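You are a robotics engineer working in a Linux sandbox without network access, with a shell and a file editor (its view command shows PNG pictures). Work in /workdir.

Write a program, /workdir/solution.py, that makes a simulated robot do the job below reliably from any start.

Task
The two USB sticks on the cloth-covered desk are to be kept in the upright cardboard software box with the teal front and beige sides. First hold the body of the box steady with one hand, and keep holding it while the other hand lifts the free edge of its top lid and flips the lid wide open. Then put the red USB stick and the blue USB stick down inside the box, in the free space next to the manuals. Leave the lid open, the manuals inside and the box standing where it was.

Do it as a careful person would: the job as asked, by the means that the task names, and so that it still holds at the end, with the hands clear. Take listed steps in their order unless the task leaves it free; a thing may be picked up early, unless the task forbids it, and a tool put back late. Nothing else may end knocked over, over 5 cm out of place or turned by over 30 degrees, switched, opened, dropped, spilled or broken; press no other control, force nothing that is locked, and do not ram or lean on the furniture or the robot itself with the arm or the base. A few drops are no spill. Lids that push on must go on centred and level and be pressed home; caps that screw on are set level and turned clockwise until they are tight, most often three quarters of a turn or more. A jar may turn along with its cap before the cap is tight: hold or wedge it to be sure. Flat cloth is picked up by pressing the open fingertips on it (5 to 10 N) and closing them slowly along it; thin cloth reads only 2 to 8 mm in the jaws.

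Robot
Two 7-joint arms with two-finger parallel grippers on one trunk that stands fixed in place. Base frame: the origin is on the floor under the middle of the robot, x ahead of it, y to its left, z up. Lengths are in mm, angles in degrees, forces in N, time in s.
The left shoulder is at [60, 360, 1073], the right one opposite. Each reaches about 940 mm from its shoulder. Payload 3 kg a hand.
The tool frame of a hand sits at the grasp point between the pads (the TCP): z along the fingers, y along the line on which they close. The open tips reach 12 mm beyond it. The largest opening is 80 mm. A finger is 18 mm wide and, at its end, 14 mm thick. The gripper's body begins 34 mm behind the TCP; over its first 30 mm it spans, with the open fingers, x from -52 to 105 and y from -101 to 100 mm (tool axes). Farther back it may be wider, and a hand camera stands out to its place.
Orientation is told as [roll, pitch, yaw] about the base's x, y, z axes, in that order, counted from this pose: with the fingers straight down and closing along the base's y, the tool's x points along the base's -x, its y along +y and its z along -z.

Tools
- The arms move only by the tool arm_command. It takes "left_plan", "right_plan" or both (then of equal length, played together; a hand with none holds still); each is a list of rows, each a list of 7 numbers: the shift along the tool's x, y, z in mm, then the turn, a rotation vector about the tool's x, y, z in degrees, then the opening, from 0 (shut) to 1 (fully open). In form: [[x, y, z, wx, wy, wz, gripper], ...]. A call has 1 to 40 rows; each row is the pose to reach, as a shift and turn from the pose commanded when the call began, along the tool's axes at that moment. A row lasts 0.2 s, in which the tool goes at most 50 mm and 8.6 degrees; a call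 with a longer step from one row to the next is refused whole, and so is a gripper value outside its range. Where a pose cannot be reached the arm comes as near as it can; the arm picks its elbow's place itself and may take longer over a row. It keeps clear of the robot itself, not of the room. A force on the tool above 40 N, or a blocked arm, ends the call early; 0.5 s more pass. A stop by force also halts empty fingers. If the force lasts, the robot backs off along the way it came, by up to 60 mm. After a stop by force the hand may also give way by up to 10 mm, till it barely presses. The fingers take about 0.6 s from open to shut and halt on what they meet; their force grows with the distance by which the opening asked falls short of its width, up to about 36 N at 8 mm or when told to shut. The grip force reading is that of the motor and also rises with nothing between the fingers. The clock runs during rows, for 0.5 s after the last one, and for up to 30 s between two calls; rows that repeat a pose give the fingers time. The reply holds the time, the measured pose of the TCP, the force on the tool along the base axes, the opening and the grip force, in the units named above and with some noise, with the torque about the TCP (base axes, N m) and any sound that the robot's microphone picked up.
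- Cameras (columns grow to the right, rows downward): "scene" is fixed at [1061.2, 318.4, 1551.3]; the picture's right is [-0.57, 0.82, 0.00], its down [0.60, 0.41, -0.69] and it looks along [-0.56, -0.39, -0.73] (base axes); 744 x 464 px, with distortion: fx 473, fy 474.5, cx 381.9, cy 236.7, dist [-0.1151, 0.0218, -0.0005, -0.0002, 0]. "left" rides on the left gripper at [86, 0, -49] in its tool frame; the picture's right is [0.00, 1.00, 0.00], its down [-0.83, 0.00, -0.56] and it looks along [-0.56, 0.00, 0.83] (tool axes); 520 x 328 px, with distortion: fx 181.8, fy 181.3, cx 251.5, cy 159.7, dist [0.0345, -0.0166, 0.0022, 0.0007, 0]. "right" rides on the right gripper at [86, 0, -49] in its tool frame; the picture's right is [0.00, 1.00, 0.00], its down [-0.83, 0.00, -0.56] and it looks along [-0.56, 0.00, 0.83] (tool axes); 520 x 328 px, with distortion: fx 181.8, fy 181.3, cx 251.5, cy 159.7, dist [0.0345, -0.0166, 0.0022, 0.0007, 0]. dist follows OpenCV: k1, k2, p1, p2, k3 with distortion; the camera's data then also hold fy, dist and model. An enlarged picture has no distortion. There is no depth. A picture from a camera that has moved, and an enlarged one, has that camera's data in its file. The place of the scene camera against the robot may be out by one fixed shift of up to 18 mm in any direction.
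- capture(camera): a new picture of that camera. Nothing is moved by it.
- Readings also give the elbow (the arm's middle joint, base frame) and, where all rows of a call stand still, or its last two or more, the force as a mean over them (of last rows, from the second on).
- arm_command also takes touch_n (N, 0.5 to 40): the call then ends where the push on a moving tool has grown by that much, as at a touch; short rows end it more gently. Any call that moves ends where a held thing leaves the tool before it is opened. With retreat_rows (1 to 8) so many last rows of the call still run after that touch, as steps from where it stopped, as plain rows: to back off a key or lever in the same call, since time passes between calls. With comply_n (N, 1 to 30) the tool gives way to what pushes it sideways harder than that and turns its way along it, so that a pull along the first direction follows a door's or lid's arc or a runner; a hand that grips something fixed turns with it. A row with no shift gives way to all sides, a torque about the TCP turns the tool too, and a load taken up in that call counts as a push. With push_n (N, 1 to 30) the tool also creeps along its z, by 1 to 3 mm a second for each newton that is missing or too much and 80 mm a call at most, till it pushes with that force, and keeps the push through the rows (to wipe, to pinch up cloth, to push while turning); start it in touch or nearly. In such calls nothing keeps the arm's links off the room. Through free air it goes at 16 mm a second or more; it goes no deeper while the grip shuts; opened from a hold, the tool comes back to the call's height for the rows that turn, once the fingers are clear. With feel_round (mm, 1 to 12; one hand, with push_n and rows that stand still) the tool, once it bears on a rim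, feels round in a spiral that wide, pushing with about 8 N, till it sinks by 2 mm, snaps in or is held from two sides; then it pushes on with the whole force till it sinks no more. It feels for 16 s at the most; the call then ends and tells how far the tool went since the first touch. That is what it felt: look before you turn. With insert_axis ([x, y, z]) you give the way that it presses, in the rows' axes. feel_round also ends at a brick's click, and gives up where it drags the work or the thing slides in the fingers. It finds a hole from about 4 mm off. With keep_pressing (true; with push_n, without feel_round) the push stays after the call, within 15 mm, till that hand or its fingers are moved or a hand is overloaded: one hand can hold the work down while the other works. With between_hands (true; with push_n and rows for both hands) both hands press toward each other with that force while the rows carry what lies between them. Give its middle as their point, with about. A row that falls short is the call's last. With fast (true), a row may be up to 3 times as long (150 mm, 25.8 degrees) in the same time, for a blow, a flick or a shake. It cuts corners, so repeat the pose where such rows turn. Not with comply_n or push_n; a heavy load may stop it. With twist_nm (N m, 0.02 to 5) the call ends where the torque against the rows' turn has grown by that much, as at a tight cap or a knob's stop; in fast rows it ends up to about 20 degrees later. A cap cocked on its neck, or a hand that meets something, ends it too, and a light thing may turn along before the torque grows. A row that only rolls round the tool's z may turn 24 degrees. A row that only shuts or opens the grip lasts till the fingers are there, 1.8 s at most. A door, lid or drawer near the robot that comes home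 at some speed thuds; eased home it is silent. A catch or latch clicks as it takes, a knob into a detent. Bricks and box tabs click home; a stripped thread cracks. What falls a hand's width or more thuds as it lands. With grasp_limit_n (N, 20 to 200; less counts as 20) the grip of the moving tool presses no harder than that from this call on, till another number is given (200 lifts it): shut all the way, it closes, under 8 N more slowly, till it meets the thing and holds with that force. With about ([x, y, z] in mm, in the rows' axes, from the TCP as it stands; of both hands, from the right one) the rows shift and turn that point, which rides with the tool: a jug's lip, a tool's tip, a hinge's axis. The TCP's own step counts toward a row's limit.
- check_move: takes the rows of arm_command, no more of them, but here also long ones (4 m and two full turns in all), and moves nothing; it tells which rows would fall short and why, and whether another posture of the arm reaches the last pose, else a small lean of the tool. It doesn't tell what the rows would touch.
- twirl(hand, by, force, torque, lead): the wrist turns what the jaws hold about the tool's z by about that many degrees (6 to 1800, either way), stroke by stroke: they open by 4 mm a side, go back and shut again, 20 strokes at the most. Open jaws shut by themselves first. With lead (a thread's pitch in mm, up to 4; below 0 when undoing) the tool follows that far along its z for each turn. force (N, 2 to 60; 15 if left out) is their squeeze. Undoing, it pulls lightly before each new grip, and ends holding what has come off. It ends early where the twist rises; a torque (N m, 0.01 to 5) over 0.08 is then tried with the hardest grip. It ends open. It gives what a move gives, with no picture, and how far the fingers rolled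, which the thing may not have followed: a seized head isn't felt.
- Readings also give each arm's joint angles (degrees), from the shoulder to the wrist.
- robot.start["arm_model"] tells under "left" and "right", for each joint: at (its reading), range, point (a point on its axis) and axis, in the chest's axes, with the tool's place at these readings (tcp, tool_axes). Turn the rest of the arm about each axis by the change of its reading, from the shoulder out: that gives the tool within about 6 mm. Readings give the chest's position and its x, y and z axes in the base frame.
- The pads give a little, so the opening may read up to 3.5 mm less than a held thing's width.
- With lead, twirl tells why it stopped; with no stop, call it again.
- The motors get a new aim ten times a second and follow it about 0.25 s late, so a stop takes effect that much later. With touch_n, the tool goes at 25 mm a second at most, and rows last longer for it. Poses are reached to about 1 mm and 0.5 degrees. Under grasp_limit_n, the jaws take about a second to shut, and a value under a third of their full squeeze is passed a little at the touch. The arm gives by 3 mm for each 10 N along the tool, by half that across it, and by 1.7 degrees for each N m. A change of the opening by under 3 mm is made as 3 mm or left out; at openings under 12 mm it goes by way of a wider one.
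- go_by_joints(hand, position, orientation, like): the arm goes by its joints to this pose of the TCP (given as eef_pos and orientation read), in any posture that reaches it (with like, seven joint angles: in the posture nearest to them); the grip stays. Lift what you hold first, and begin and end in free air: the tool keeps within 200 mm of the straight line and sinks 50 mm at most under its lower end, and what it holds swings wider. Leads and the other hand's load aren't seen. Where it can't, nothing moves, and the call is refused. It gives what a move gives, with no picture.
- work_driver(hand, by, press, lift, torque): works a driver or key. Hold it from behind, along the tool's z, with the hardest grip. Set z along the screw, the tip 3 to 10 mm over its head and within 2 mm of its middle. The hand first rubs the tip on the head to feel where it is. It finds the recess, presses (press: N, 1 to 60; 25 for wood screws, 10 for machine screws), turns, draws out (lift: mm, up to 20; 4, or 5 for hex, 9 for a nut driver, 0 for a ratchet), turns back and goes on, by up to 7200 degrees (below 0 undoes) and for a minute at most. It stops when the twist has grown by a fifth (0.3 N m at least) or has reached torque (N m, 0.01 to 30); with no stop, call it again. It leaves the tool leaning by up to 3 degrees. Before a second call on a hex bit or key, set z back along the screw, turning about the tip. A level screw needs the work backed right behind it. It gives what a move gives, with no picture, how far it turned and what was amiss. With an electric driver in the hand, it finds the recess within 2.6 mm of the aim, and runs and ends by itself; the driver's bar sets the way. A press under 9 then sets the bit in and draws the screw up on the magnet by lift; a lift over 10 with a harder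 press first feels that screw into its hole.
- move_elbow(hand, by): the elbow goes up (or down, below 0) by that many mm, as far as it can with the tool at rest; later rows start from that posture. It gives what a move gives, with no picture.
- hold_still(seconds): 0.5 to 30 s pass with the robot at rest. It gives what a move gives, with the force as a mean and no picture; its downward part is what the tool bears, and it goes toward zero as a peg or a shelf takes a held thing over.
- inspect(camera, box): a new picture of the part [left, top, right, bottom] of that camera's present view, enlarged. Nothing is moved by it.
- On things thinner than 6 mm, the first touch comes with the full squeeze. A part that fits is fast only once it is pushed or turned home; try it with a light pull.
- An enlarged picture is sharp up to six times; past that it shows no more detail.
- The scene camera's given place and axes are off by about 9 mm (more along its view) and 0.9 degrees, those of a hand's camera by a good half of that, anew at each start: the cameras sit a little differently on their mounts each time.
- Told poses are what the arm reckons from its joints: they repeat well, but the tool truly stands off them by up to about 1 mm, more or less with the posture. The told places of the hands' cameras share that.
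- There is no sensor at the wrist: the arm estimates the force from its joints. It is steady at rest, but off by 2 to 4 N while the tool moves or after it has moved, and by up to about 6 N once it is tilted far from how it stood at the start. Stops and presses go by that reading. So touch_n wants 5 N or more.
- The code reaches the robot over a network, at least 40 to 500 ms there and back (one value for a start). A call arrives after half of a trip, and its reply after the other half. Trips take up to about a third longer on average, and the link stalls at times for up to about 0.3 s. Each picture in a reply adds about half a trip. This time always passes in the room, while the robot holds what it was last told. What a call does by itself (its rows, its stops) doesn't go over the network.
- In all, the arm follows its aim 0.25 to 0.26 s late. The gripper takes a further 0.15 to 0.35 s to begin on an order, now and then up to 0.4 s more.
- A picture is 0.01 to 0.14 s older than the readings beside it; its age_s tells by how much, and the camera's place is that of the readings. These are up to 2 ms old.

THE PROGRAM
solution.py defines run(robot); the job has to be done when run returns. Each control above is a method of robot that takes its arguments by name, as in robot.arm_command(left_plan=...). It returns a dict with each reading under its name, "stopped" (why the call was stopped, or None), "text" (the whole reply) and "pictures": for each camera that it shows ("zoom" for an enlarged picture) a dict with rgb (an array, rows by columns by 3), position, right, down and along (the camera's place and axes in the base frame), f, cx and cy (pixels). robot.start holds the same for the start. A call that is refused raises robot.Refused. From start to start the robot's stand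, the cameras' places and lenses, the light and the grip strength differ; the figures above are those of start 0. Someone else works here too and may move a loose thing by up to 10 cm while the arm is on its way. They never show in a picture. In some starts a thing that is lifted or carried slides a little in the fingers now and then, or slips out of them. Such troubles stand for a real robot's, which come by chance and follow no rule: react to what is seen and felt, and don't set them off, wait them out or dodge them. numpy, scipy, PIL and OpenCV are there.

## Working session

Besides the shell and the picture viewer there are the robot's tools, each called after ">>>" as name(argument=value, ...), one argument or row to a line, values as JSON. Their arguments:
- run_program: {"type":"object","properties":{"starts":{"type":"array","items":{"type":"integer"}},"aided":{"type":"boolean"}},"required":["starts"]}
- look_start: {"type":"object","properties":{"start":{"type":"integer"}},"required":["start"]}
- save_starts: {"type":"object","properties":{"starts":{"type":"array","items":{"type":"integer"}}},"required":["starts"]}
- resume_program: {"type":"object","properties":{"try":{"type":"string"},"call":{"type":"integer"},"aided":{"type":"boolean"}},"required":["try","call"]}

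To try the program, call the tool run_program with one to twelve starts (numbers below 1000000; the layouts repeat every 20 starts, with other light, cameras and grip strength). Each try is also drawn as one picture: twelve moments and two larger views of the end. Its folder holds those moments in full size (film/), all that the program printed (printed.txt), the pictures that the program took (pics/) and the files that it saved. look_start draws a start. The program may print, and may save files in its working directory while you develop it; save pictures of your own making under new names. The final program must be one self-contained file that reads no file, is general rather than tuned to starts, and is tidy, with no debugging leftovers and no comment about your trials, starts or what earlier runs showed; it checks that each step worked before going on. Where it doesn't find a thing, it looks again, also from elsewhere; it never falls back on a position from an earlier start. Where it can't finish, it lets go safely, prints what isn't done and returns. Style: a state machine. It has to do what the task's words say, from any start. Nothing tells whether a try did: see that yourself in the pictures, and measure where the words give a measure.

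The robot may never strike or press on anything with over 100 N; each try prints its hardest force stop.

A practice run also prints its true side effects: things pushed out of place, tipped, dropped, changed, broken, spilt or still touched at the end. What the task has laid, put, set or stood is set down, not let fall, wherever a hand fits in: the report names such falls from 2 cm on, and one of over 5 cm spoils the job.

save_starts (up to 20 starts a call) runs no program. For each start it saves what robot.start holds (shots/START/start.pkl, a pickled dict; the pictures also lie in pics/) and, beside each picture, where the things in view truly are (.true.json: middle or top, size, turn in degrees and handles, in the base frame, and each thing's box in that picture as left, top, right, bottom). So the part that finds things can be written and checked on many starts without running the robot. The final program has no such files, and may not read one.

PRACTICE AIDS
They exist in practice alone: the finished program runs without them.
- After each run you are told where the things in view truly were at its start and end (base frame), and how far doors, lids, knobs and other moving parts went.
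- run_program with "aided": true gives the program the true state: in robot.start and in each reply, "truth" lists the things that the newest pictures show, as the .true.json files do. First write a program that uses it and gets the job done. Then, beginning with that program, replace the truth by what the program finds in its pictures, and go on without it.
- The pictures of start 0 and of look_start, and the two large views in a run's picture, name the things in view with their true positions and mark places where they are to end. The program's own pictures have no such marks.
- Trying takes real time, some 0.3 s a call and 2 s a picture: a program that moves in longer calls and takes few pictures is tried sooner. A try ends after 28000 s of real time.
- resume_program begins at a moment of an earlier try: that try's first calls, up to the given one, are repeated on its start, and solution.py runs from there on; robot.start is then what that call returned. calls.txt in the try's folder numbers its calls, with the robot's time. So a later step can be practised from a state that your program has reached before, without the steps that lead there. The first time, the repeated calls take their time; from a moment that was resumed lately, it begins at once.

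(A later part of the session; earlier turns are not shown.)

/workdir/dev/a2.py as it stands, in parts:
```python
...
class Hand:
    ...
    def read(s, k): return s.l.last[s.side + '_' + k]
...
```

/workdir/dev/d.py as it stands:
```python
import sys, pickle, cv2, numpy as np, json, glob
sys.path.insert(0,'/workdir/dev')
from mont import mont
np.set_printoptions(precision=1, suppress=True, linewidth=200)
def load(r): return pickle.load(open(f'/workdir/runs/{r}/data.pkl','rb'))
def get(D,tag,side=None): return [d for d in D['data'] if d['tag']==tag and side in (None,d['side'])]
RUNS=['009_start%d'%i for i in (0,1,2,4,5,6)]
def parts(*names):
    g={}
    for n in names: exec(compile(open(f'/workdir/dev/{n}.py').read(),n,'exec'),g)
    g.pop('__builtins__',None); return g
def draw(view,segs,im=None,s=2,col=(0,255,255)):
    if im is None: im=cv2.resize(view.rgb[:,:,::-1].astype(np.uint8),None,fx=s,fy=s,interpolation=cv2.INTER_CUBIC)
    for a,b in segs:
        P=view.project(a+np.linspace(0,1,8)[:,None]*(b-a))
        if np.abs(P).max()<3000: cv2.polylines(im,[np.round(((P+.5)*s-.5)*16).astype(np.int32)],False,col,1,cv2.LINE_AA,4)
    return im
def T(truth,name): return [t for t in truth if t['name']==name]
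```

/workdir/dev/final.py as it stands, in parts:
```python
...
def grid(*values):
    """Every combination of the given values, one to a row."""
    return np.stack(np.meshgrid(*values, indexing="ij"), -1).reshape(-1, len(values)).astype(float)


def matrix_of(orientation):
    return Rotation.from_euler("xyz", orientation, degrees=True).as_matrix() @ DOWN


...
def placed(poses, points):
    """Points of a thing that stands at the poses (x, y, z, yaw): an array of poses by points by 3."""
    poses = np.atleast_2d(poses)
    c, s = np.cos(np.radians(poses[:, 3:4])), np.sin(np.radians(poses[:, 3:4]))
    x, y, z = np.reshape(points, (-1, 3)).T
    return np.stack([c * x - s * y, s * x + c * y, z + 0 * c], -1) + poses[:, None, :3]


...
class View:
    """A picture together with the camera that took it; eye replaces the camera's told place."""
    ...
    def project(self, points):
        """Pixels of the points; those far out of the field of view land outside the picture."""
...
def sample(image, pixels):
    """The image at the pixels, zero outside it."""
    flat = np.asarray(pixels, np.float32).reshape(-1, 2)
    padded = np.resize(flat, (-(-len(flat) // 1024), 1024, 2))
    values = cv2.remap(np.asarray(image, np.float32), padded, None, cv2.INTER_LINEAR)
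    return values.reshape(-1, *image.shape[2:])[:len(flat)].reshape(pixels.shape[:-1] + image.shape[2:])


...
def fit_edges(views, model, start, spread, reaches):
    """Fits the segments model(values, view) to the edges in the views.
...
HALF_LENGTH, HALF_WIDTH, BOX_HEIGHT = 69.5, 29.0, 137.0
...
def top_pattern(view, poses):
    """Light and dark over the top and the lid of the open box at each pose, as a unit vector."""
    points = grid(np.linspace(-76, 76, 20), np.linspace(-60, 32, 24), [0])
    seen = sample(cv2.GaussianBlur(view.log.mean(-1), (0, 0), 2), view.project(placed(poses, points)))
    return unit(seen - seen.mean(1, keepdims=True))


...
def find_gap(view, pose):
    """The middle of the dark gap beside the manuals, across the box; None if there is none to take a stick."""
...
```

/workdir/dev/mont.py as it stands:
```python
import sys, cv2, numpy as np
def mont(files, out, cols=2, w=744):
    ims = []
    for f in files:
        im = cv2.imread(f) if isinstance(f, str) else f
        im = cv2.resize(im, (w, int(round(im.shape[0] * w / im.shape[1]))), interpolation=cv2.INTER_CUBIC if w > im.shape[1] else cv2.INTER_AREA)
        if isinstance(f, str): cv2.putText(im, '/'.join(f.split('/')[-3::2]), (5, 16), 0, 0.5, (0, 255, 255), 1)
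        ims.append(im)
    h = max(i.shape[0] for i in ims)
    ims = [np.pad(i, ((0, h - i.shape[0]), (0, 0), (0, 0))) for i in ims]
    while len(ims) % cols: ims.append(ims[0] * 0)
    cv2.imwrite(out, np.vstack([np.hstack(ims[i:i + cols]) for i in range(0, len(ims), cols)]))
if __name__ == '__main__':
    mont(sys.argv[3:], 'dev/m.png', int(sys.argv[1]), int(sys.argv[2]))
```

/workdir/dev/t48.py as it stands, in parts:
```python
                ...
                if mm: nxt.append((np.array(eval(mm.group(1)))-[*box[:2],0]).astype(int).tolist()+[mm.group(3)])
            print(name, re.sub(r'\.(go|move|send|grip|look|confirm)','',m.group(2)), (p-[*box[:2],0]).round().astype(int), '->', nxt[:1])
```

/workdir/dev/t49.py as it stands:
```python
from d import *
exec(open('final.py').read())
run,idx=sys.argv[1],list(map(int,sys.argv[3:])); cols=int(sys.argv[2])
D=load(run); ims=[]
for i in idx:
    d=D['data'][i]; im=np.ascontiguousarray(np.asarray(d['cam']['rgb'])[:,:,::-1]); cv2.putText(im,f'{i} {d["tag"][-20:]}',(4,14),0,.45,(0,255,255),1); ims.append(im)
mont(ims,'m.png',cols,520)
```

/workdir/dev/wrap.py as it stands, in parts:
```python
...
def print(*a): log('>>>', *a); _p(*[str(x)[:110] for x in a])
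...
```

>>> run_program(
  starts=[112,113,114,115,116],
  aided=true,
)

```text
start 112: the program ran to its end; ended at 505 s after 340 calls; force stops 0; side effects: none; picture: runs/025_start112/film.png
truly, at the start (base frame, mm): software box middle [650.0, -239.0, 868.0], turned 180.0 degrees; software box lid middle [650.0, -239.0, 937.0], turned to -0.0 degrees (shut 0.0, open 170.0); usb stick middle [815.0, 0.0, 755.0], turned -90.0 degrees; usb stick middle [575.0, 180.0, 755.0], turned -90.0 degrees
truly, at the end (base frame, mm): software box middle [650.0, -239.0, 868.0], turned 180.0 degrees; software box lid middle [650.0, -296.0, 945.0], turned to 164.7 degrees (shut 0.0, open 170.0); usb stick middle [674.0, -254.0, 831.0], turned 179.0 degrees; usb stick middle [623.0, -255.0, 831.0], turned -1.0 degrees; right mouse button middle [663.0, 44.0, 774.0], slid to -0.0 (shut 0.0, open 1.0); computer mouse middle [627.0, 55.0, 770.0], turned -84.0 degrees; left mouse button middle [660.0, 74.0, 774.0], slid to -0.0 (shut 0.0, open 1.0); manual middle [650.0, -222.0, 867.0], turned 180.0 degrees; mouse mat middle [613.0, 32.0, 751.0], turned -90.0 degrees; manual middle [650.0, -239.0, 867.0], turned 180.0 degrees; handbook cover middle [661.0, -220.0, 799.0], turned to -0.0 degrees (shut 0.0, open 175.0); handbook middle [660.0, -220.0, 787.0], turned -91.0 degrees; course book cover middle [660.0, -221.0, 775.0], turned to -0.0 degrees (shut 0.0, open 175.0); course book middle [660.0, -221.0, 762.0], turned -91.0 degrees; mouse cord middle [794.0, 109.0, 753.0]; keypad enter key middle [645.0, 247.0, 759.0], slid to -0.0 (shut 0.0, open 2.0)
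truly, parts that move: software box lid turns from 0 (shut) to 170 (open) degrees: -0 at the start, -0 to 164.7 on the way, 164.7 at the end; handbook cover turns from 0 (shut) to 175 (open) degrees: -0 at the start, -0 to -0 on the way, -0 at the end; course book cover turns from 0 (shut) to 175 (open) degrees: -0 at the start, -0 to -0 on the way, -0 at the end; right mouse button slides from 0 (shut) to 1 (open) mm: -0 at the start, -0 to -0 on the way, -0 at the end; scroll wheel turns from 0 (shut) to 360 (open) degrees: -0 at the start, -0 to -0 on the way, -0 at the end; left mouse button slides from 0 (shut) to 1 (open) mm: -0 at the start, -0 to -0 on the way, -0 at the end; keypad enter key slides from 0 (shut) to 2 (open) mm: -0 at the start, -0 to -0 on the way, -0 at the end; keypad dot key slides from 0 (shut) to 2 (open) mm: -0 at the start, -0 to -0 on the way, -0 at the end
plan [807.  -0. 754.  -0.] flat left 0 28 8 0 10 
carry: stopped in row 18 (left hand): the held thing left the tool; the commanded pose is now the measured one
plan [693. -56. 758.  56.] flat left 2 28 0 0 10 
pick: the red stick is no longer where it was
plan [647. -14. 758.  71.] flat left 0 20 0 0 10 
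DROP insert [ 26. 104.  64.]
insert: dropped
The red stick is not in the gap.
plan [675. -65. 757.  90.] flat left 2 28 0 0 10 
plan [567. 180. 754.  -0.] flat left 0 28 0 0 10 
DROP carry.bring [-61. 335. -61.]
carry: dropped
plan [572. 131. 758. -13.] flat left 0 28 0 0 10 
DROP carry.bring [-80. 362. -42.]
carry: dropped
plan [573. 130. 757. -12.] flat left 0 28 0 0 10 
carry: stopped in row 4 (left hand): the held thing left the tool; the commanded pose is now the measured one
plan [572. 129. 757. -13.] flat left 0 28 0 0 10 
Done: the lid is open and both sticks are in the box.
t 505.2

start 113: the program ran to its end; ended at 1398 s after 916 calls; force stops 0; side effects: none; picture: runs/025_start113/film.png
truly, at the start (base frame, mm): software box middle [650.0, -239.0, 868.0], turned 180.0 degrees; software box lid middle [650.0, -239.0, 937.0], turned to -0.0 degrees (shut 0.0, open 170.0); usb stick middle [815.0, 0.0, 755.0], turned -90.0 degrees; usb stick middle [575.0, 180.0, 755.0], turned -90.0 degrees; handbook cover middle [661.0, -220.0, 799.0], turned to -0.0 degrees (shut 0.0, open 175.0); computer mouse middle [627.0, 55.0, 770.0], turned -84.0 degrees; left mouse button middle [660.0, 74.0, 774.0], slid to -0.0 (shut 0.0, open 1.0); handbook middle [660.0, -220.0, 787.0], turned -91.0 degrees; right mouse button middle [663.0, 44.0, 774.0], slid to -0.0 (shut 0.0, open 1.0)
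truly, at the end (base frame, mm): software box middle [649.0, -244.0, 868.0], turned -179.0 degrees; software box lid middle [650.0, -301.0, 945.0], turned to 164.7 degrees (shut 0.0, open 170.0); usb stick middle [630.0, -14.0, 758.0], turned -158.0 degrees; right mouse button middle [663.0, 45.0, 774.0], slid to -0.0 (shut 0.0, open 1.0); scroll wheel middle [664.0, 60.0, 775.0], turned to -0.0 degrees (shut 0.0, open 360.0); computer mouse middle [627.0, 56.0, 770.0], turned -85.0 degrees; left mouse button middle [661.0, 74.0, 774.0], slid to -0.0 (shut 0.0, open 1.0); mouse mat middle [613.0, 32.0, 751.0], turned -90.0 degrees; manual middle [649.0, -226.0, 867.0], turned -179.0 degrees; manual middle [648.0, -253.0, 867.0], turned -179.0 degrees; handbook cover middle [661.0, -220.0, 799.0], turned to -0.0 degrees (shut 0.0, open 175.0); handbook middle [660.0, -220.0, 787.0], turned -91.0 degrees; course book cover middle [660.0, -221.0, 775.0], turned to -0.0 degrees (shut 0.0, open 175.0); course book middle [660.0, -221.0, 762.0], turned -91.0 degrees; mouse cord middle [794.0, 109.0, 753.0]; keypad enter key middle [645.0, 247.0, 759.0], slid to -0.0 (shut 0.0, open 2.0)
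truly, parts that move: software box lid turns from 0 (shut) to 170 (open) degrees: -0 at the start, -0 to 164.7 on the way, 164.7 at the end; handbook cover turns from 0 (shut) to 175 (open) degrees: -0 at the start, -0 to -0 on the way, -0 at the end; left mouse button slides from 0 (shut) to 1 (open) mm: -0 at the start, -0 to -0 on the way, -0 at the end; right mouse button slides from 0 (shut) to 1 (open) mm: -0 at the start, -0 to -0 on the way, -0 at the end; scroll wheel turns from 0 (shut) to 360 (open) degrees: -0 at the start, -0 to -0 on the way, -0 at the end; keypad enter key slides from 0 (shut) to 2 (open) mm: -0 at the start, -0 to -0 on the way, -0 at the end; keypad dot key slides from 0 (shut) to 2 (open) mm: -0 at the start, -0 to -0 on the way, -0 at the end; keypad plus key slides from 0 (shut) to 2 (open) mm: -0 at the start, -0 to -0 on the way, -0 at the end
joints was refused: it found no way there; nothing moved
DROP insert [-33. -24.  66.]
insert: dropped
The blue stick is not in the gap.
plan [ 631. -248.  938.  -34.] flat left 0 35 -8 0 24 [567. 181. 753.  -0.]
pick: the fingers did not close on the stick
plan [ 653. -259.  934.    1.] flat left 3 40 0 0 10 [567. 181. 753.  -0.]
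plan [570. 182. 754.  -1.] flat left 0 28 0 0 10 
insert: the box is not seen from above
regain: stopped in row 3 (left hand): the held thing left the tool; the commanded pose is now the measured one
plan [623.   3. 760.  89.] flat left 0 28 0 0 10 
The blue stick has slid in the fingers.
plan [623.   2. 766.  90.] flat left 0 28 0 0 10 
The blue stick has slid in the fingers.
plan [624.   2. 766.  90.] flat left 0 28 0 0 10 
The blue stick has slid in the fingers.
plan [623.   3. 757.  89.] flat left 0 4 -8 0 10 [567. 181. 757.  -0.]
plan [560. 181. 753.  -9.] flat left 0 28 0 0 10 
insert: the box is not seen from above
insert: the box is not seen from above
regain: stopped in row 4 (left hand): the held thing left the tool; the commanded pose is now the measured one
find_stick: the blue stick did not stay where it was
find_stick: the blue stick did not stay where it was
find_stick: the blue stick did not stay where it was
find_stick: the blue stick did not stay where it was
plan [669. -23. 785.   0.] upright left 0 28 0 0 2 
carry: stopped in row 3 (left hand): the held thing left the tool; the commanded pose is now the measured one
plan [700. -27. 761.  -8.] on edge left 3 28 0 0 2 [567. 181. 761.  -0.]
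shift: stopped in row 25 (left hand): the held thing left the tool; the commanded pose is now the measured one
plan [578. 152. 753.  -1.] flat left 0 28 0 0 10 
insert: the box is not seen from above
insert: the box is not seen from above
insert: the box is not seen from above
carry: stopped in row 4 (left hand): the held thing left the tool; the commanded pose is now the measured one
plan [619. -20. 769.  -0.] upright left 1 28 0 0 2 
carry: stopped in row 3 (left hand): the held thing left the tool; the commanded pose is now the measured one
plan [620. -49. 759.  89.] flat left 2 28 0 0 10 
carry: stopped in row 5 (left hand): the held thing left the tool; the commanded pose is now the measured one
plan [589. -61. 759. -48.] flat left 0 28 0 0 10 
insert: stopped in row 1 (left hand): the held thing left the tool; the commanded pose is now the measured one
find_stick: given up
Not done: put the blue stick in the box
t 1397.5

start 114: the program ran to its end; ended at 328 s after 170 calls; force stops 0; side effects: none; picture: runs/025_start114/film.png
truly, at the start (base frame, mm): software box middle [650.0, -239.0, 868.0], turned 180.0 degrees; software box lid middle [650.0, -239.0, 937.0], turned to -0.0 degrees (shut 0.0, open 170.0); usb stick middle [815.0, 0.0, 755.0], turned -90.0 degrees; usb stick middle [575.0, 180.0, 755.0], turned -90.0 degrees; handbook cover middle [661.0, -220.0, 799.0], turned to -0.0 degrees (shut 0.0, open 175.0); handbook middle [660.0, -220.0, 787.0], turned -91.0 degrees; course book cover middle [660.0, -221.0, 775.0], turned to -0.0 degrees (shut 0.0, open 175.0); headphone plug middle [770.0, -545.0, 793.0], turned -90.0 degrees; course book middle [660.0, -221.0, 762.0], turned -91.0 degrees
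truly, at the end (base frame, mm): software box middle [650.0, -240.0, 868.0], turned 180.0 degrees; software box lid middle [650.0, -297.0, 945.0], turned to 164.1 degrees (shut 0.0, open 170.0); usb stick middle [675.0, -257.0, 831.0], turned 179.0 degrees; usb stick middle [625.0, -254.0, 831.0], turned 0.0 degrees; right mouse button middle [665.0, 45.0, 774.0], slid to -0.0 (shut 0.0, open 1.0); computer mouse middle [628.0, 56.0, 770.0], turned -84.0 degrees; left mouse button middle [662.0, 74.0, 774.0], slid to -0.0 (shut 0.0, open 1.0); manual middle [650.0, -223.0, 867.0], turned 180.0 degrees; mouse mat middle [615.0, 32.0, 751.0], turned -90.0 degrees; manual middle [650.0, -240.0, 867.0], turned 180.0 degrees; handbook cover middle [661.0, -220.0, 799.0], turned to -0.0 degrees (shut 0.0, open 175.0); handbook middle [660.0, -220.0, 787.0], turned -91.0 degrees; course book cover middle [660.0, -221.0, 775.0], turned to -0.0 degrees (shut 0.0, open 175.0); course book middle [660.0, -221.0, 762.0], turned -91.0 degrees; mouse cord middle [795.0, 108.0, 753.0]; keypad enter key middle [645.0, 247.0, 759.0], slid to -0.0 (shut 0.0, open 2.0)
truly, parts that move: software box lid turns from 0 (shut) to 170 (open) degrees: -0 at the start, -0 to 164.1 on the way, 164.1 at the end; handbook cover turns from 0 (shut) to 175 (open) degrees: -0 at the start, -0 to -0 on the way, -0 at the end; course book cover turns from 0 (shut) to 175 (open) degrees: -0 at the start, -0 to -0 on the way, -0 at the end; right mouse button slides from 0 (shut) to 1 (open) mm: -0 at the start, -0 to -0 on the way, -0 at the end; scroll wheel turns from 0 (shut) to 360 (open) degrees: -0 at the start, -0 to -0 on the way, -0 at the end; left mouse button slides from 0 (shut) to 1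 (open) mm: -0 at the start, -0 to -0 on the way, -0 at the end; keypad enter key slides from 0 (shut) to 2 (open) mm: -0 at the start, -0 to -0 on the way, -0 at the end; keypad dot key slides from 0 (shut) to 2 (open) mm: -0 at the start, -0 to -0 on the way, -0 at the end
plan [807.   1. 754.   0.] flat left 0 28 8 0 10 
DROP carry.bring [ 28. 230. -43.]
carry: dropped
plan [706. -51. 759. -54.] flat left 0 28 -8 0 10 
plan [567. 180. 753.   0.] flat left 0 28 0 0 10 
Done: the lid is open and both sticks are in the box.
t 327.8

start 115: the program ran to its end; ended at 309 s after 203 calls; force stops 0; side effects: none; picture: runs/025_start115/film.png
truly, at the start (base frame, mm): software box middle [650.0, -239.0, 868.0], turned 180.0 degrees; software box lid middle [650.0, -239.0, 937.0], turned to -0.0 degrees (shut 0.0, open 170.0); usb stick middle [815.0, 0.0, 755.0], turned -90.0 degrees; usb stick middle [575.0, 180.0, 755.0], turned -90.0 degrees; left mouse button middle [660.0, 74.0, 774.0], slid to -0.0 (shut 0.0, open 1.0); right mouse button middle [663.0, 44.0, 774.0], slid to -0.0 (shut 0.0, open 1.0); handbook cover middle [661.0, -220.0, 799.0], turned to -0.0 degrees (shut 0.0, open 175.0); computer mouse middle [627.0, 55.0, 770.0], turned -84.0 degrees; handbook middle [660.0, -220.0, 787.0], turned -91.0 degrees; keypad plus key middle [673.0, 248.0, 762.0], slid to -0.0 (shut 0.0, open 2.0); keypad enter key middle [645.0, 247.0, 759.0], slid to -0.0 (shut 0.0, open 2.0); keypad minus key middle [692.0, 249.0, 764.0], slid to -0.0 (shut 0.0, open 2.0); keypad star key middle [710.0, 250.0, 765.0], slid to -0.0 (shut 0.0, open 2.0); macro four key middle [726.0, 251.0, 767.0], slid to -0.0 (shut 0.0, open 2.0); keypad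 three key middle [653.0, 266.0, 760.0], slid to -0.0 (shut 0.0, open 2.0); keypad six key middle [672.0, 267.0, 762.0], slid to -0.0 (shut 0.0, open 2.0)
truly, at the end (base frame, mm): software box middle [650.0, -239.0, 868.0], turned 179.0 degrees; software box lid middle [649.0, -296.0, 946.0], turned to 163.3 degrees (shut 0.0, open 170.0); usb stick middle [661.0, -255.0, 813.0], turned -114.0 degrees; usb stick middle [615.0, -253.0, 820.0], turned -178.0 degrees; right mouse button middle [663.0, 44.0, 774.0], slid to -0.0 (shut 0.0, open 1.0); computer mouse middle [627.0, 55.0, 770.0], turned -84.0 degrees; left mouse button middle [660.0, 74.0, 774.0], slid to -0.0 (shut 0.0, open 1.0); manual middle [650.0, -222.0, 867.0], turned 179.0 degrees; mouse mat middle [613.0, 32.0, 751.0], turned -90.0 degrees; manual middle [650.0, -239.0, 867.0], turned 179.0 degrees; handbook cover middle [661.0, -220.0, 799.0], turned to -0.0 degrees (shut 0.0, open 175.0); handbook middle [660.0, -220.0, 787.0], turned -91.0 degrees; course book cover middle [660.0, -221.0, 775.0], turned to -0.0 degrees (shut 0.0, open 175.0); course book middle [660.0, -221.0, 762.0], turned -91.0 degrees; mouse cord middle [794.0, 109.0, 753.0]; keypad enter key middle [645.0, 247.0, 759.0], slid to -0.0 (shut 0.0, open 2.0)
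truly, parts that move: software box lid turns from 0 (shut) to 170 (open) degrees: -0 at the start, -0 to 163.3 on the way, 163.3 at the end; left mouse button slides from 0 (shut) to 1 (open) mm: -0 at the start, -0 to -0 on the way, -0 at the end; right mouse button slides from 0 (shut) to 1 (open) mm: -0 at the start, -0 to -0 on the way, -0 at the end; handbook cover turns from 0 (shut) to 175 (open) degrees: -0 at the start, -0 to -0 on the way, -0 at the end; keypad plus key slides from 0 (shut) to 2 (open) mm: -0 at the start, -0 to -0 on the way, -0 at the end; keypad enter key slides from 0 (shut) to 2 (open) mm: -0 at the start, -0 to -0 on the way, -0 at the end; keypad minus key slides from 0 (shut) to 2 (open) mm: -0 at the start, -0 to -0 on the way, -0 at the end; keypad star key slides from 0 (shut) to 2 (open) mm: -0 at the start, -0 to -0 on the way, -0 at the end
plan [807.  -1. 755.  -0.] flat left 0 28 16 0 10 
DROP insert [ 29. 230.  64.]
insert: dropped
plan [678. -19. 785.  -1.] upright left 0 28 0 0 2 
DROP carry.bring [-54. 220. -82.]
carry: dropped
plan [655. -19. 786.  -0.] upright left 0 28 0 0 2 
plan [568. 179. 754.  -0.] flat left 0 28 0 0 10 
Done: the lid is open and both sticks are in the box.
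t 308.5

start 116: the program ran to its end; ended at 652 s after 353 calls; force stops 0; side effects: none; picture: runs/025_start116/film.png
truly, at the start (base frame, mm): software box middle [650.0, -239.0, 868.0], turned 180.0 degrees; software box lid middle [650.0, -239.0, 937.0], turned to -0.0 degrees (shut 0.0, open 170.0); usb stick middle [815.0, 0.0, 755.0], turned -90.0 degrees; usb stick middle [575.0, 180.0, 755.0], turned -90.0 degrees; handbook cover middle [661.0, -220.0, 799.0], turned to -0.0 degrees (shut 0.0, open 175.0); handbook middle [660.0, -220.0, 787.0], turned -91.0 degrees
truly, at the end (base frame, mm): software box middle [650.0, -240.0, 868.0], turned 180.0 degrees; software box lid middle [650.0, -297.0, 945.0], turned to 164.9 degrees (shut 0.0, open 170.0); usb stick middle [675.0, -256.0, 831.0], turned 0.0 degrees; usb stick middle [625.0, -255.0, 831.0], turned 180.0 degrees; right mouse button middle [670.0, 48.0, 774.0], slid to -0.0 (shut 0.0, open 1.0); computer mouse middle [633.0, 58.0, 770.0], turned -83.0 degrees; left mouse button middle [666.0, 78.0, 774.0], slid to -0.0 (shut 0.0, open 1.0); manual middle [650.0, -223.0, 867.0], turned 180.0 degrees; mouse mat middle [620.0, 35.0, 751.0], turned -89.0 degrees; manual middle [650.0, -240.0, 867.0], turned 180.0 degrees; handbook cover middle [661.0, -220.0, 799.0], turned to -0.0 degrees (shut 0.0, open 175.0); handbook middle [660.0, -220.0, 787.0], turned -91.0 degrees; course book cover middle [660.0, -221.0, 775.0], turned to -0.0 degrees (shut 0.0, open 175.0); course book middle [660.0, -221.0, 762.0], turned -91.0 degrees; mouse cord middle [796.0, 109.0, 753.0]; keypad enter key middle [645.0, 247.0, 759.0], slid to -0.0 (shut 0.0, open 2.0)
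truly, parts that move: software box lid turns from 0 (shut) to 170 (open) degrees: -0 at the start, -0 to 164.9 on the way, 164.9 at the end; handbook cover turns from 0 (shut) to 175 (open) degrees: -0 at the start, -0 to -0 on the way, -0 at the end; right mouse button slides from 0 (shut) to 1 (open) mm: -0 at the start, -0 to -0 on the way, -0 at the end; scroll wheel turns from 0 (shut) to 360 (open) degrees: -0 at the start, -0 to -0 on the way, -0 at the end; left mouse button slides from 0 (shut) to 1 (open) mm: -0 at the start, -0 to -0 on the way, -0 at the end; keypad enter key slides from 0 (shut) to 2 (open) mm: -0 at the start, -0 to -0 on the way, -0 at the end; keypad dot key slides from 0 (shut) to 2 (open) mm: -0 at the start, -0 to -0 on the way, -0 at the end; keypad plus key slides from 0 (shut) to 2 (open) mm: -0 at the start, -0 to -0 on the way, -0 at the end
plan [810.  -1. 756.   0.] flat left 0 28 8 0 10 
pick: the red stick is no longer where it was
plan [832. -88. 755.   7.] flat right 0 20 -16 0 10 [810.  -1. 755.   0.]
plan [812.  -5. 752. -17.] flat left 0 28 0 0 10 
DROP carry.bring [128. 238. -79.]
carry: dropped
plan [797. -12. 757. -10.] flat left 0 35 -16 0 10 
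carry: stopped in row 12 (left hand): the held thing left the tool; the commanded pose is now the measured one
plan [743. -58. 760.  36.] flat left 3 40 0 0 10 [810.  -1. 760.   0.]
plan [804.  -1. 757.   0.] flat left 0 28 8 0 10 
DROP carry.bring [128. 237. -82.]
carry: dropped
plan [804.  -3. 756.  13.] flat left 0 28 0 0 10 
plan [570. 179. 754.   0.] flat left 0 28 0 0 10 
DROP carry.bring [-26. 241. -37.]
carry: dropped
plan [627. -37. 758. -78.] flat left 0 28 0 0 10 
Done: the lid is open and both sticks are in the box.
t 651.4
```

```bash
cd /workdir; grep -E "measure_box|TRUE soft|>>>|locate_box.*inspect|PLAN" runs/025_start113/log.txt | sed -E 's/Stick\(pose=//; s/ +/ /g; s/\.view_from_above|\.look//g' | cut -c1-130 | head -64
```

```text
 TRUE software box [650.0, -239.0, 868.0] 180.0 0
 measure_box [ 647.6 -241. 938. -0. ] 0.0s
 [4] hold_box.locate_box inspect right
 measure_box [ 647.6 -240.4 937.2 0.2] 0.0s
 [5] hold_box.locate_box inspect right
 measure_box [ 647.7 -240.1 937.2 0.2] 0.0s
 [6] hold_box.locate_box inspect right
 measure_box [ 647.4 -239.9 936.9 0.1] 0.0s
 [7] open_lid.locate_box inspect right
 measure_box [ 647.4 -240.2 936.9 0.3] 0.0s
 [9] let_go.locate_box inspect right
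 measure_box [ 648.1 -240.8 938.6 0. ] 0.0s
 PLAN array([807.2, 1.3, 751.9, -0.4]), attitude='flat') Grasp(side='left', quarter=0, tilt=28, skew=8, roll=0, behind=10) [ 11.5 
>>> carry: stopped in row 4 (left hand): the held thing left the tool; the commanded pose is now the measured one
 PLAN array([808.2, 2.3, 755.3, 7.8]), attitude='flat') Grasp(side='left', quarter=0, tilt=28, skew=0, roll=0, behind=10) [ 12.6 4
>>> carry: dropped
 PLAN array([721.3, -16.1, 760.7, 6.7]), attitude='on edge') Grasp(side='left', quarter=3, tilt=28, skew=8, roll=0, behind=2) [ 42
>>> shift: stopped in row 34 (left hand): the held thing left the tool; the commanded pose is now the measured one
>>> The red stick has slid in the fingers.
 PLAN array([721.7, -14.5, 759.6, -6.8]), attitude='on edge') Grasp(side='left', quarter=3, tilt=28, skew=8, roll=0, behind=2) [ 3
 PLAN array([811.1, 1.8, 762.8, 0.1]), attitude='on edge') Grasp(side='left', quarter=0, tilt=28, skew=0, roll=0, behind=10) [ 11.
>>> pick: the fingertips did not come down beside the stick
 PLAN array([811.1, 2.6, 758.5, 0.1]), attitude='on edge') Grasp(side='left', quarter=0, tilt=20, skew=0, roll=0, behind=10) [ 12.
>>> carry: stopped in row 3 (left hand): the held thing left the tool; the commanded pose is now the measured one
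 PLAN array([805.7, -0.4, 757.5, 6.9]), attitude='on edge') Grasp(side='left', quarter=0, tilt=20, skew=0, roll=0, behind=10) [ 15
>>> carry: stopped in row 5 (left hand): the held thing left the tool; the commanded pose is now the measured one
 PLAN array([783.7, -3.2, 753.7, 27.3]), attitude='flat') Grasp(side='left', quarter=0, tilt=28, skew=0, roll=0, behind=10) [ 24.5
 [112] insert.locate_box inspect right
 measure_box [ 648. -240.7 939.3 -0. ] 0.0s
 [114] check_stick.locate_box inspect right
 measure_box [ 648.3 -240.9 939.2 -0. ] 0.0s
 PLAN array([566.9, 181. , 753.5, -0.3]), attitude='flat') Grasp(side='left', quarter=0, tilt=28, skew=0, roll=0, behind=10) [-141
>>> carry: dropped
 PLAN array([538.3, 84.5, 760.9, 36.9]), attitude='on edge') Grasp(side='left', quarter=0, tilt=28, skew=0, roll=0, behind=10) [ -
>>> carry: go_by_joints was refused: it found no way there; nothing moved
>>> carry: go_by_joints was refused: it found no way there; nothing moved
 [144] insert.locate_box inspect right
 measure_box [ 648. -240.8 939. -0. ] 0.0s
>>> insert: dropped
 [145] check_stick.locate_box inspect right
 measure_box [ 648.2 -240.2 938.8 0.1] 0.0s
>>> The blue stick is not in the gap.
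 PLAN array([ 631.4, -247.6, 937.8, -34.2]), attitude='flat') Grasp(side='left', quarter=0, tilt=35, skew=-8, roll=0, behind=24) [
>>> pick: the fingers did not close on the stick
 TRUE software box [649.0, -243.0, 868.0] -179.0 0
 PLAN array([ 652.8, -258.9, 934.4, 0.7]), attitude='flat') Grasp(side='left', quarter=3, tilt=40, skew=0, roll=0, behind=10) [ 55
 PLAN array([570.1, 181.8, 753.8, -1.1]), attitude='flat') Grasp(side='left', quarter=0, tilt=28, skew=0, roll=0, behind=10) [ 92.
 [178] insert.locate_box inspect right
 measure_box None 0.4s
 [179] insert.locate_box inspect right
 measure_box None 0.4s
 [180] insert.locate_box inspect right
 measure_box None 0.5s
>>> insert: the box is not seen from above
>>> regain: stopped in row 3 (left hand): the held thing left the tool; the commanded pose is now the measured one
 PLAN array([622.5, 3.1, 760.5, 89. ]), attitude='flat') Grasp(side='left', quarter=0, tilt=28, skew=0, roll=0, behind=10) [ 28.2 
>>> The blue stick has slid in the fingers.
 PLAN array([623.4, 2. , 765.8, 89.7]), attitude='flat') Grasp(side='left', quarter=0, tilt=28, skew=0, roll=0, behind=10) [ 27.3 
>>> The blue stick has slid in the fingers.
 PLAN array([623.8, 1.6, 766.4, 89.9]), attitude='flat') Grasp(side='left', quarter=0, tilt=28, skew=0, roll=0, behind=10) [ 27.5 
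>>> The blue stick has slid in the fingers.
 PLAN array([623.3, 2.8, 757.1, 89.1]), attitude='flat') Grasp(side='left', quarter=0, tilt=4, skew=-8, roll=0, behind=10) [ 8.9 2
 PLAN array([559.5, 180.8, 753.5, -8.5]), attitude='flat') Grasp(side='left', quarter=0, tilt=28, skew=0, roll=0, behind=10) [ 78.
 [235] insert.locate_box inspect right
```

```bash
cd /workdir/dev; python t49.py 025_start113 3 9 145 178 179 180 235; grep -E "pick|TRUE" ../runs/025_start113/log.txt | sed -n '/\[ *6[23].*-24[0-9].*9[5-9][0-9]\./,$p' | sed -E 's/\.(go|move|send|grip|look|confirm)//g; s/ +/ /g' | cut -c1-140 | head -24
```

```text
(no output)
```

View /workdir/dev/m.png

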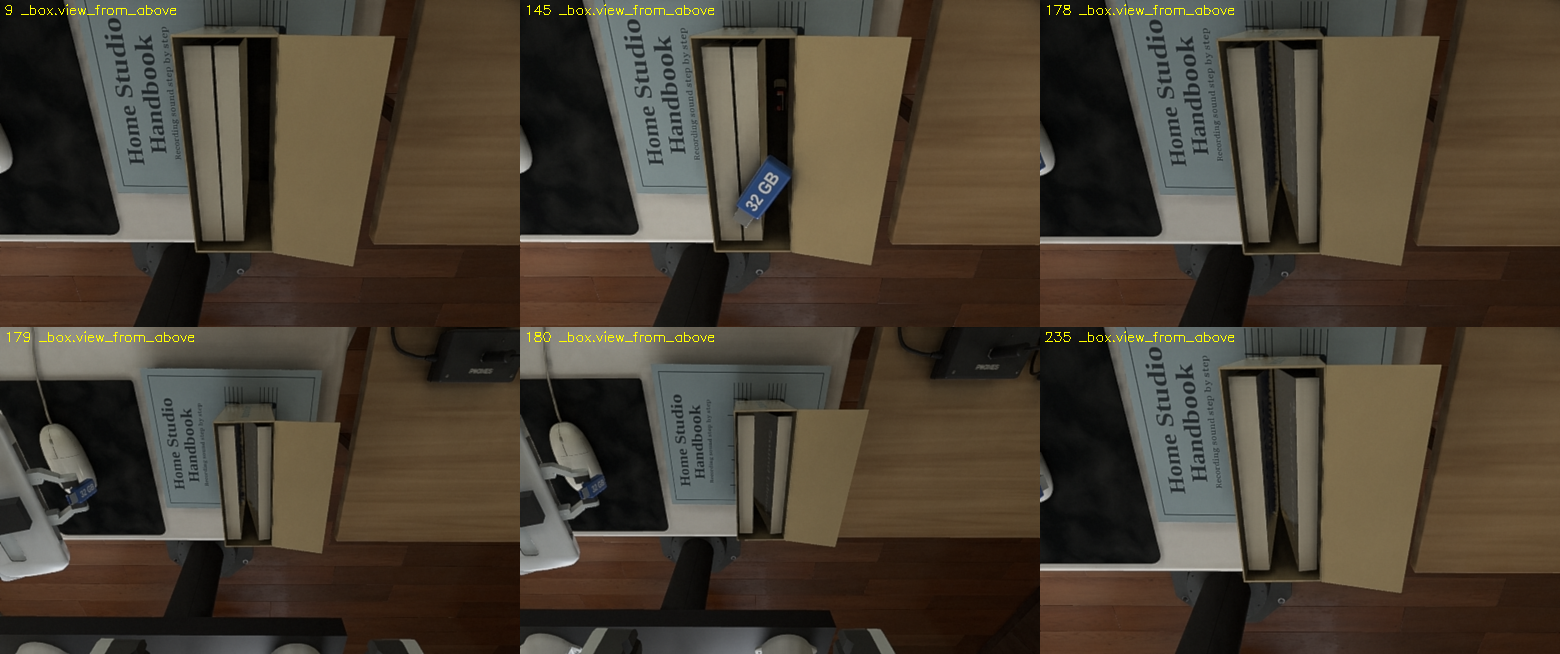

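```bash
cd /workdir; n=$(grep -n "PLAN.*631.4" runs/025_start113/log.txt | cut -d: -f1); sed -n "$n,+75p" runs/025_start113/log.txt | grep -E "pick|shift|TRUE|measure_stick|PLAN" | grep -v "find_stick" | sed -E 's/\.(go|move|send|grip|look|confirm)//g; s/Stick\(pose=//; s/ +/ /g; s/ e \[[^]]*\]//' | cut -c1-120; cd dev; python t49.py 025_start113 3 157 158 159
```

```text
 PLAN array([ 631.4, -247.6, 937.8, -34.2]), attitude='flat') Grasp(side='left', quarter=0, tilt=35, skew=-8, roll=0, be
t=598.9 pick.travel ar l [ 646.1 -165.3 1098.7] [ 0 25 135] F [ 0 -2 -2] o 0.0 
t=600.1 pick.travel ar l [ 610.8 -234.5 1099.5] [ 0 35 137] F [ 1 -1 -1] o 0.0 
t=604.0 pick ar l [ 611.9 -234.2 1017.8] [ 0 35 138] F [ 1 -2 0] o 35.0 
 [155] pick inspect left
 measure_stick (([ 632.1, -248. , 938.5, -32.1]), attitude='flat'), f32(0.9583333)) 0.0s
t=606.5 pick ar l [ 611.7 -234.9 973.3] [ 0 35 140] F [ 0 -1 1] o 35.0 
 [156] pick inspect left
 measure_stick (([ 632.8, -248.9, 939.4, -32. ]), attitude='flat'), f32(0.875)) 0.0s
t=608.0 pick ar l [ 611.8 -236.5 961.4] [ 0 35 140] F [ 0 -1 0] o 35.0 
t=611.8 pick ar l [ 613. -236.3 951.9] [ 0 36 140] F [ 1 -1 2] o 35.0 STOP stopped in row 16 (left hand): the force on t
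t=614.3 pick ar l [ 613. -236.3 950.8] [ 0 35 140] F [ 0 0 -1] o 0.0 
t=616.9 pick ar l [ 612.7 -236.4 951.3] [ 0 35 140] F [-1 -1 -1] o 34.9 
>>> pick: the fingers did not close on the stick
 TRUE software box [649.0, -243.0, 868.0] -179.0 0
 TRUE usb stick [669.0, -263.0, 831.0] -179.0 180
 TRUE usb stick [648.0, -259.0, 935.0] -89.0 90
 measure_stick (([ 652.5, -259.5, 937. , -179.5]), attitude='flat'), f32(1.0)) 0.0s
 measure_stick (([ 652.6, -255.3, 932.8, -179.4]), attitude='on edge'), f32(0.55574584)) 0.4s
 measure_stick (([ 652.8, -258.9, 934.4, -179.3]), attitude='flat'), f32(0.86836016)) 0.2s
 PLAN array([ 652.8, -258.9, 934.4, 0.7]), attitude='flat') Grasp(side='left', quarter=3, tilt=40, skew=0, roll=0, behin
t=632.9 pick.travel ar l [ 631.6 -172. 1098.8] [ 0 25 133] F [-1 -1 -3] o 35.0 
t=640.2 pick.travel go l [ 652.7 -249.3 1098.7] [ 0 40 91] F [ 1 -1 -2] o 35.0 
t=644.1 pick ar l [ 652.7 -248.3 1014.6] [ 0 40 90] F [ 0 -2 -1] o 79.9 
 [165] pick inspect left
 measure_stick (([ 654. , -259. , 937.1, 0.6]), attitude='flat'), f32(1.0)) 0.0s
t=646.6 pick ar l [ 654.1 -249.2 972.2] [ 0 40 91] F [0 0 0] o 79.9 
 [166] pick inspect left
 measure_stick (([ 653.9, -259.8, 937. , 0.6]), attitude='flat'), f32(1.0)) 0.0s
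t=648.0 pick ar l [ 654.2 -250.3 958.3] [ 0 40 90] F [ 0 -2 0] o 79.9 
t=652.4 pick ar l [ 652.9 -249.6 941.9] [ 0 40 90] F [ 0 -1 2] o 79.9 
t=655.2 pick ar l [ 653.2 -249.6 942. ] [ 0 40 90] F [ 0 -2 1] o 53.2 
t=663.8 shift ar l [ 624.1 -102.7 989.2] [ 0 40 91] F [ 1 -2 -1] o 53.2 
t=672.4 shift ar l [588. 93. 989.2] [ 0 40 90] F [ 0 -3 -2] o 53.2 
t=681.0 shift ar l [566.8 191.4 891.6] [ 0 40 90] F [0 0 0] o 53.2 
t=686.4 shift ar l [566.9 190.9 773.6] [ 0 40 90] F [-2 -1 0] o 53.2 
t=688.9 shift.set_down ar l [567. 191.2 765.3] [ 0 40 89] F [ 0 -1 0] o 53.2 STOP stopped in row 9 (left hand): the forc
t=691.3 shift.set_down ar l [567. 191.2 765.3] [ 0 40 90] F [ 1 -2 -2] o 79.9 
t=692.6 shift.set_down ar l [566.7 191.4 796. ] [ 0 40 89] F [ 0 -2 -4] o 79.9 
 TRUE usb stick [566.0, 181.0, 755.0] -91.0 90
 measure_stick (([570.3, 180.8, 757.9, 178.9]), attitude='flat'), f32(1.0)) 0.0s
 measure_stick (([570.4, 185.1, 753.6, 178.9]), attitude='on edge'), f32(0.5555556)) 0.4s
```

```bash
cd /workdir/dev; cat > t51.py <<'E'
from d import *
exec(open('final.py').read())
def view(D,i):
    d=D['data'][i]; r=d['read']; s=d['side']
    return View(d['cam'], np.array(r[s+'_eef_pos'])+matrix_of(r[s+'_orientation'])@D['mount'][s])
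def prof(view,pose):
    across, along = np.arange(-HALF_WIDTH + 1, HALF_WIDTH - 0.9, 2), np.linspace(-50, 50, 21)
    pixels = view.project(placed(pose, grid(along, across, [-4]))[0])
    p=np.median(sample(view.soft.mean(-1), pixels).reshape(len(along), -1), 0); return (p/np.percentile(p,80)*100).astype(int)
D=load('025_start113'); box=D['data'][11]['box']; pat=top_pattern(view(D,9),box)[0]
for i in (9,145,178,179,180,235):
    v=view(D,i); pose,share=fit_edges([v],open_box_edges,box,np.array([5,5,1,3]),(9,6,4,2.5,2))
    print(i,pose,round(share,2),(top_pattern(v,pose)@pat).round(2),find_gap(v,pose),prof(v,pose))
v=view(D,9)
for dy in (-58,-30,-20,20,30,58):
    pose,share=fit_edges([v],open_box_edges,box+[0,dy,0,0],np.array([5,5,1,3]),(9,6,4,2.5,2)); print(dy,pose-box,round(share,2),(top_pattern(v,pose)@pat).round(2))
for run in ('025_start112','025_start114','025_start115','025_start116','024_start102','024_start110'):
    D=load(run)
    for i,d in enumerate(D['data']):
        if d['tag'].startswith('let_go.locate'): print(run,prof(view(D,i),D['data'][i+1]['box']))
E
python t51.py
```

```text
9 [ 648.1 -240.8  938.7    0. ] 0.96 [1.] -17.25 [ 62  25   9   4   4   4   4   3   5  43  41  96 102 103 103 103 102  91  42 100  99  98  96  95  91  83  32  21  38]
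145 [ 648.2 -240.2  938.8    0.1] 1.0 [0.9] -17.5 [ 61  27  11   6   9   8   7   6   9  52  51  89  94  96  97  93  92  83  43 106 108 107 108 106 103  95  37  26  42]
178 [ 646.6 -242.1  935.9    0.9] 0.75 [0.2] -2.25 [ 45  73  87  94  98  99 102  52  54  51  50  47  17  27  11  14  17  29 104 105 103 102 101  96  87  68  22  41  92]
179 [ 646.  -244.9  936.9    0.8] 1.0 [0.1] -1.0 [ 58  40  71  81  90  96  99 101  68  50  51  49  47  47  35  23  25  18  28  87 109 107 106 104 100  93  82  34  44]
180 [ 646.4 -242.9  934.5    2.7] 0.78 [0.2] -3.0 [ 36  72  86  94  97 100 100  70  35  35  39  35  34  35  36  36  37  39  76 107 108 106 104  99  93  83  50  54  70]
235 [ 646.6 -242.5  935.8    0.9] 0.74 [0.2] -3.75 [ 47  74  86  94  97  99 102  51  52  50  49  47  41  25  17  14  18  30 105 105 103 103 100  96  86  66  22  48  90]
-58 [  2.1 -54.4  21.    0.3] 0.76 [-0.3]
-30 [  0.6 -34.8   1.1   0.3] 0.57 [-0.2]
-20 [  0.1 -20.    0.6   0. ] 0.61 [-0.2]
20 [ 0.  20.8  0.2  0.1] 0.74 [-0.1]
30 [-0.3 34.4 -4.9 -0. ] 0.73 [-0.2]
58 [ -1.3  58.8 -15.3  -0.1] 0.83 [-0.1]
025_start112 [ 45  27  17  13   4   5   6   5   5   4  36  99 100 101 101 101 100  84  52 100  99  98  96  95  91  84  35  22  34]
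025_start114 [ 54  21   9   3   3   3   3   2   4  44  43 100 102 103 102 102 101  86  47  99  98  97  95  93  90  84  32  24  41]
025_start115 [ 42  24  17   3   3   4   4   4   3  12  46 101 101 101 101 100 100  89  29  99  99  97  95  91  86  77  38  22  32]
025_start116 [ 39  21  15   5   4   6   5   5   4   7  38 101 101 102 101 101 100  88  37  99  99  98  97  96  93  86  40  23  33]
024_start102 [ 46  22   8   6   7   7   5   5  25  42  45  96 101 102 101 102 101  87  55  99 100  99  97  95  94  87  53  23  38]
024_start110 [ 51  24  15   3   4   5   5   4   3  35  43  98 102 103 102 102 101  86  43 100  99  99  97  95  91  81  31  21  37]
```

```bash
cd /workdir; for r in 025_start113 024_start110; do grep -B12 "did not come down" runs/$r/log.txt | grep -E "pick|measure_stick|PLAN" | sed -E 's/\.(go|move|send|grip|look|confirm)//g; s/Stick\(pose=//; s/ +/ /g; s/ e \[[^]]*\]//' | cut -c1-120; done; echo; grep -h -A1 "pick.look inspect\|pick inspect" runs/02[345]*/log.txt | grep "on edge" | sed -E 's/ +/ /g; s/measure_stick \(Stick\(pose=//; s/attitude=.on edge.//' | tr '\n' ' ' | cut -c1-2600
```

```text
 PLAN array([811.1, 1.8, 762.8, 0.1]), attitude='on edge') Grasp(side='left', quarter=0, tilt=28, skew=0, roll=0, behind
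t=311.2 pick.travel ar l [801.3 1.2 998. ] [ 0 28 -180] F [-1 -1 -1] o 79.9 
t=318.2 pick ar l [801.1 1.6 838.5] [ 0 28 180] F [-1 0 2] o 26.6 
 [77] pick inspect left
 measure_stick (([809. , 1.3, 752.8, 0.1]), attitude='on edge'), f32(0.9)) 0.1s
t=321.2 pick ar l [798.8 2.4 783.2] [ 0 28 -180] F [-1 -1 0] o 26.6 
 [78] pick inspect left
 measure_stick (([808.4, 1.2, 753.5, 0. ]), attitude='on edge'), f32(0.90889794)) 0.1s
t=322.6 pick ar l [798.6 0.9 771.1] [ 0 28 -180] F [ 0 -2 2] o 26.6 
t=325.5 pick ar l [798.7 0.4 765.4] [ 0 28 -180] F [-1 0 2] o 26.6 STOP stopped in row 11 (left hand): the force on the 
>>> pick: the fingertips did not come down beside the stick
 PLAN array([561.1, 132.1, 760.5, -0.6]), attitude='on edge') Grasp(side='left', quarter=0, tilt=28, skew=0, roll=0, beh
t=496.4 pick.travel ar l [550.7 132.8 996.3] [ 0 28 180] F [-1 1 -1] o 80.0 
t=503.7 pick ar l [550.8 132.6 835.5] [ 0 28 179] F [-3 -1 0] o 27.4 
 [98] pick inspect left
 measure_stick (([561.8, 130.8, 760.2, -0.6]), attitude='on edge'), f32(1.0)) 0.1s
t=506.9 pick ar l [551.4 130.6 790.7] [ 0 28 180] F [-2 1 0] o 27.4 
 [99] pick inspect left
 measure_stick (([558.6, 130.4, 754.1, -0.6]), attitude='on edge'), f32(0.9047619)) 0.1s
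t=509.1 pick ar l [549.4 130.3 772.4] [ 0 28 179] F [-2 -1 -2] o 27.4 
t=512.2 pick ar l [548.8 130.7 765.1] [ 0 28 179] F [-1 0 0] o 27.4 STOP stopped in row 11 (left hand): the force on the
>>> pick: the fingertips did not come down beside the stick

 ([542.5, -16.6, 765.3, -57.1]), ), f32(1.0)) 0.1s  ([542.3, -16.5, 764.6, -56.8]), ), f32(1.0)) 0.0s  ([538.6, -12.1, 765. , -57.3]), ), f32(1.0)) 0.0s  ([538.9, -11.6, 763.2, -56.9]), ), f32(0.85714287)) 0.1s  ([770. , -22.3, 768.6, -0.8]), ), f32(1.0)) 0.1s  ([767.4, -21.8, 761.7, -0.9]), ), f32(0.85714287)) 0.1s  ([856.8, -6.4, 759.2, -16.4]), ), f32(1.0)) 0.0s  ([853.7, -5.8, 753.6, -16.4]), ), f32(0.9047619)) 0.1s  ([856.9, -6.3, 760.2, -16.5]), ), f32(1.0)) 0.0s  ([856.7, -6.4, 759.4, -16.6]), ), f32(1.0)) 0.0s  ([592.3, 58.5, 763. , 87. ]), ), f32(1.0)) 0.0s  ([593. , 59.2, 761.3, 86.9]), ), f32(0.85714287)) 0.1s  ([592.4, 70.1, 763. , 87. ]), ), f32(1.0)) 0.0s  ([592.3, 71.2, 760.3, 86.8]), ), f32(0.85714287)) 0.1s  ([593.2, 69.8, 760. , 86.5]), ), f32(1.0)) 0.1s  ([593. , 69.7, 760.8, 86.4]), ), f32(1.0)) 0.1s  ([597.9, 73.4, 762.2, 87.4]), ), f32(1.0)) 0.0s  ([597.7, 73.8, 762.5, 87.3]), ), f32(0.9047619)) 0.1s  ([598.8, 74.4, 762.1, 86.9]), ), f32(1.0)) 0.0s  ([598.4, 75.3, 763. , 86.7]), ), f32(0.90909094)) 0.1s  ([641.2, -88.1, 760.1, 16. ]), ), f32(0.8885519)) 0.3s  ([639.3, -93.1, 770. , 15.6]), ), f32(0.526152)) 0.4s  ([641.1, -86. , 760.2, 15.2]), ), f32(1.0)) 0.0s  ([641.1, -86.3, 759.9, 15.7]), ), f32(1.0)) 0.0s  ([ 578.7, -146.3, 762.3, 9.2]), ), f32(0.57707816)) 0.3s  ([ 578.2, -145.9, 760.8, 9.7]), ), f32(1.0)) 0.0s  ([ 578.8, -145. , 760.1, 9.9]), ), f32(1.0)) 0.0s  ([561.8, 130.8, 760.2, -0.6]), ), f32(1.0)) 0.1s  ([558.6, 130.4, 754.1, -0.6]), ), f32(0.9047619)) 0.1s  ([561.5, 130.4, 753.3, -0.5]),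 ), f32(0.9)) 0.1s  ([563.1, 130.5, 759.9, -0.6]), ), f32(0.90909094)) 0.1s  ([724. , -17.2, 765. , 6.7]), ), f32(0.98660755)) 0.0s  ([723.4, -17.3, 764. , 6.7]), ), f32(0.98815346)) 0.1s  ([723.5, -15.9, 764.4, -6.9]), ), f32(0.9823477)) 0.1s  ([723.2, -16. , 764.4, -6.7]), ), f32(0.95557046)) 0.1s  ([809. , 1.3, 752.8, 0.1]), ), f32(0.9)) 0.1s  ([808.4, 1.2, 753.5, 0. ]), ), f32(0.90889794)) 0.1s  ([808. , 1.3, 752.7, 0. ]), ), f32(0.8853086)) 0.1s  ([809. , 1.1, 755.4, 0.1]), ), f32(0.9130734)) 0.4s  ([807.2, -1.8, 760.4, 6.8]), ), f32(0.9089212)) 0.1s  ([807.8, -2. , 760.2, 6.9]), ), f32(0.9062759)) 0.0s  ([539.4, 82. , 761.2, 36.8]), ), f32(0.85714287)) 0.1s  ([538.6, 81.5, 759.6, 36.6]), ), f32(0.85714287)) 0.1s  ([701.8, -27.7, 763.9, -7.5]), ), f32(1.0)) 0.1s  ([701.7, -28.3, 763.6, -7.3]), ), f32(1.0)) 0.0s 
```

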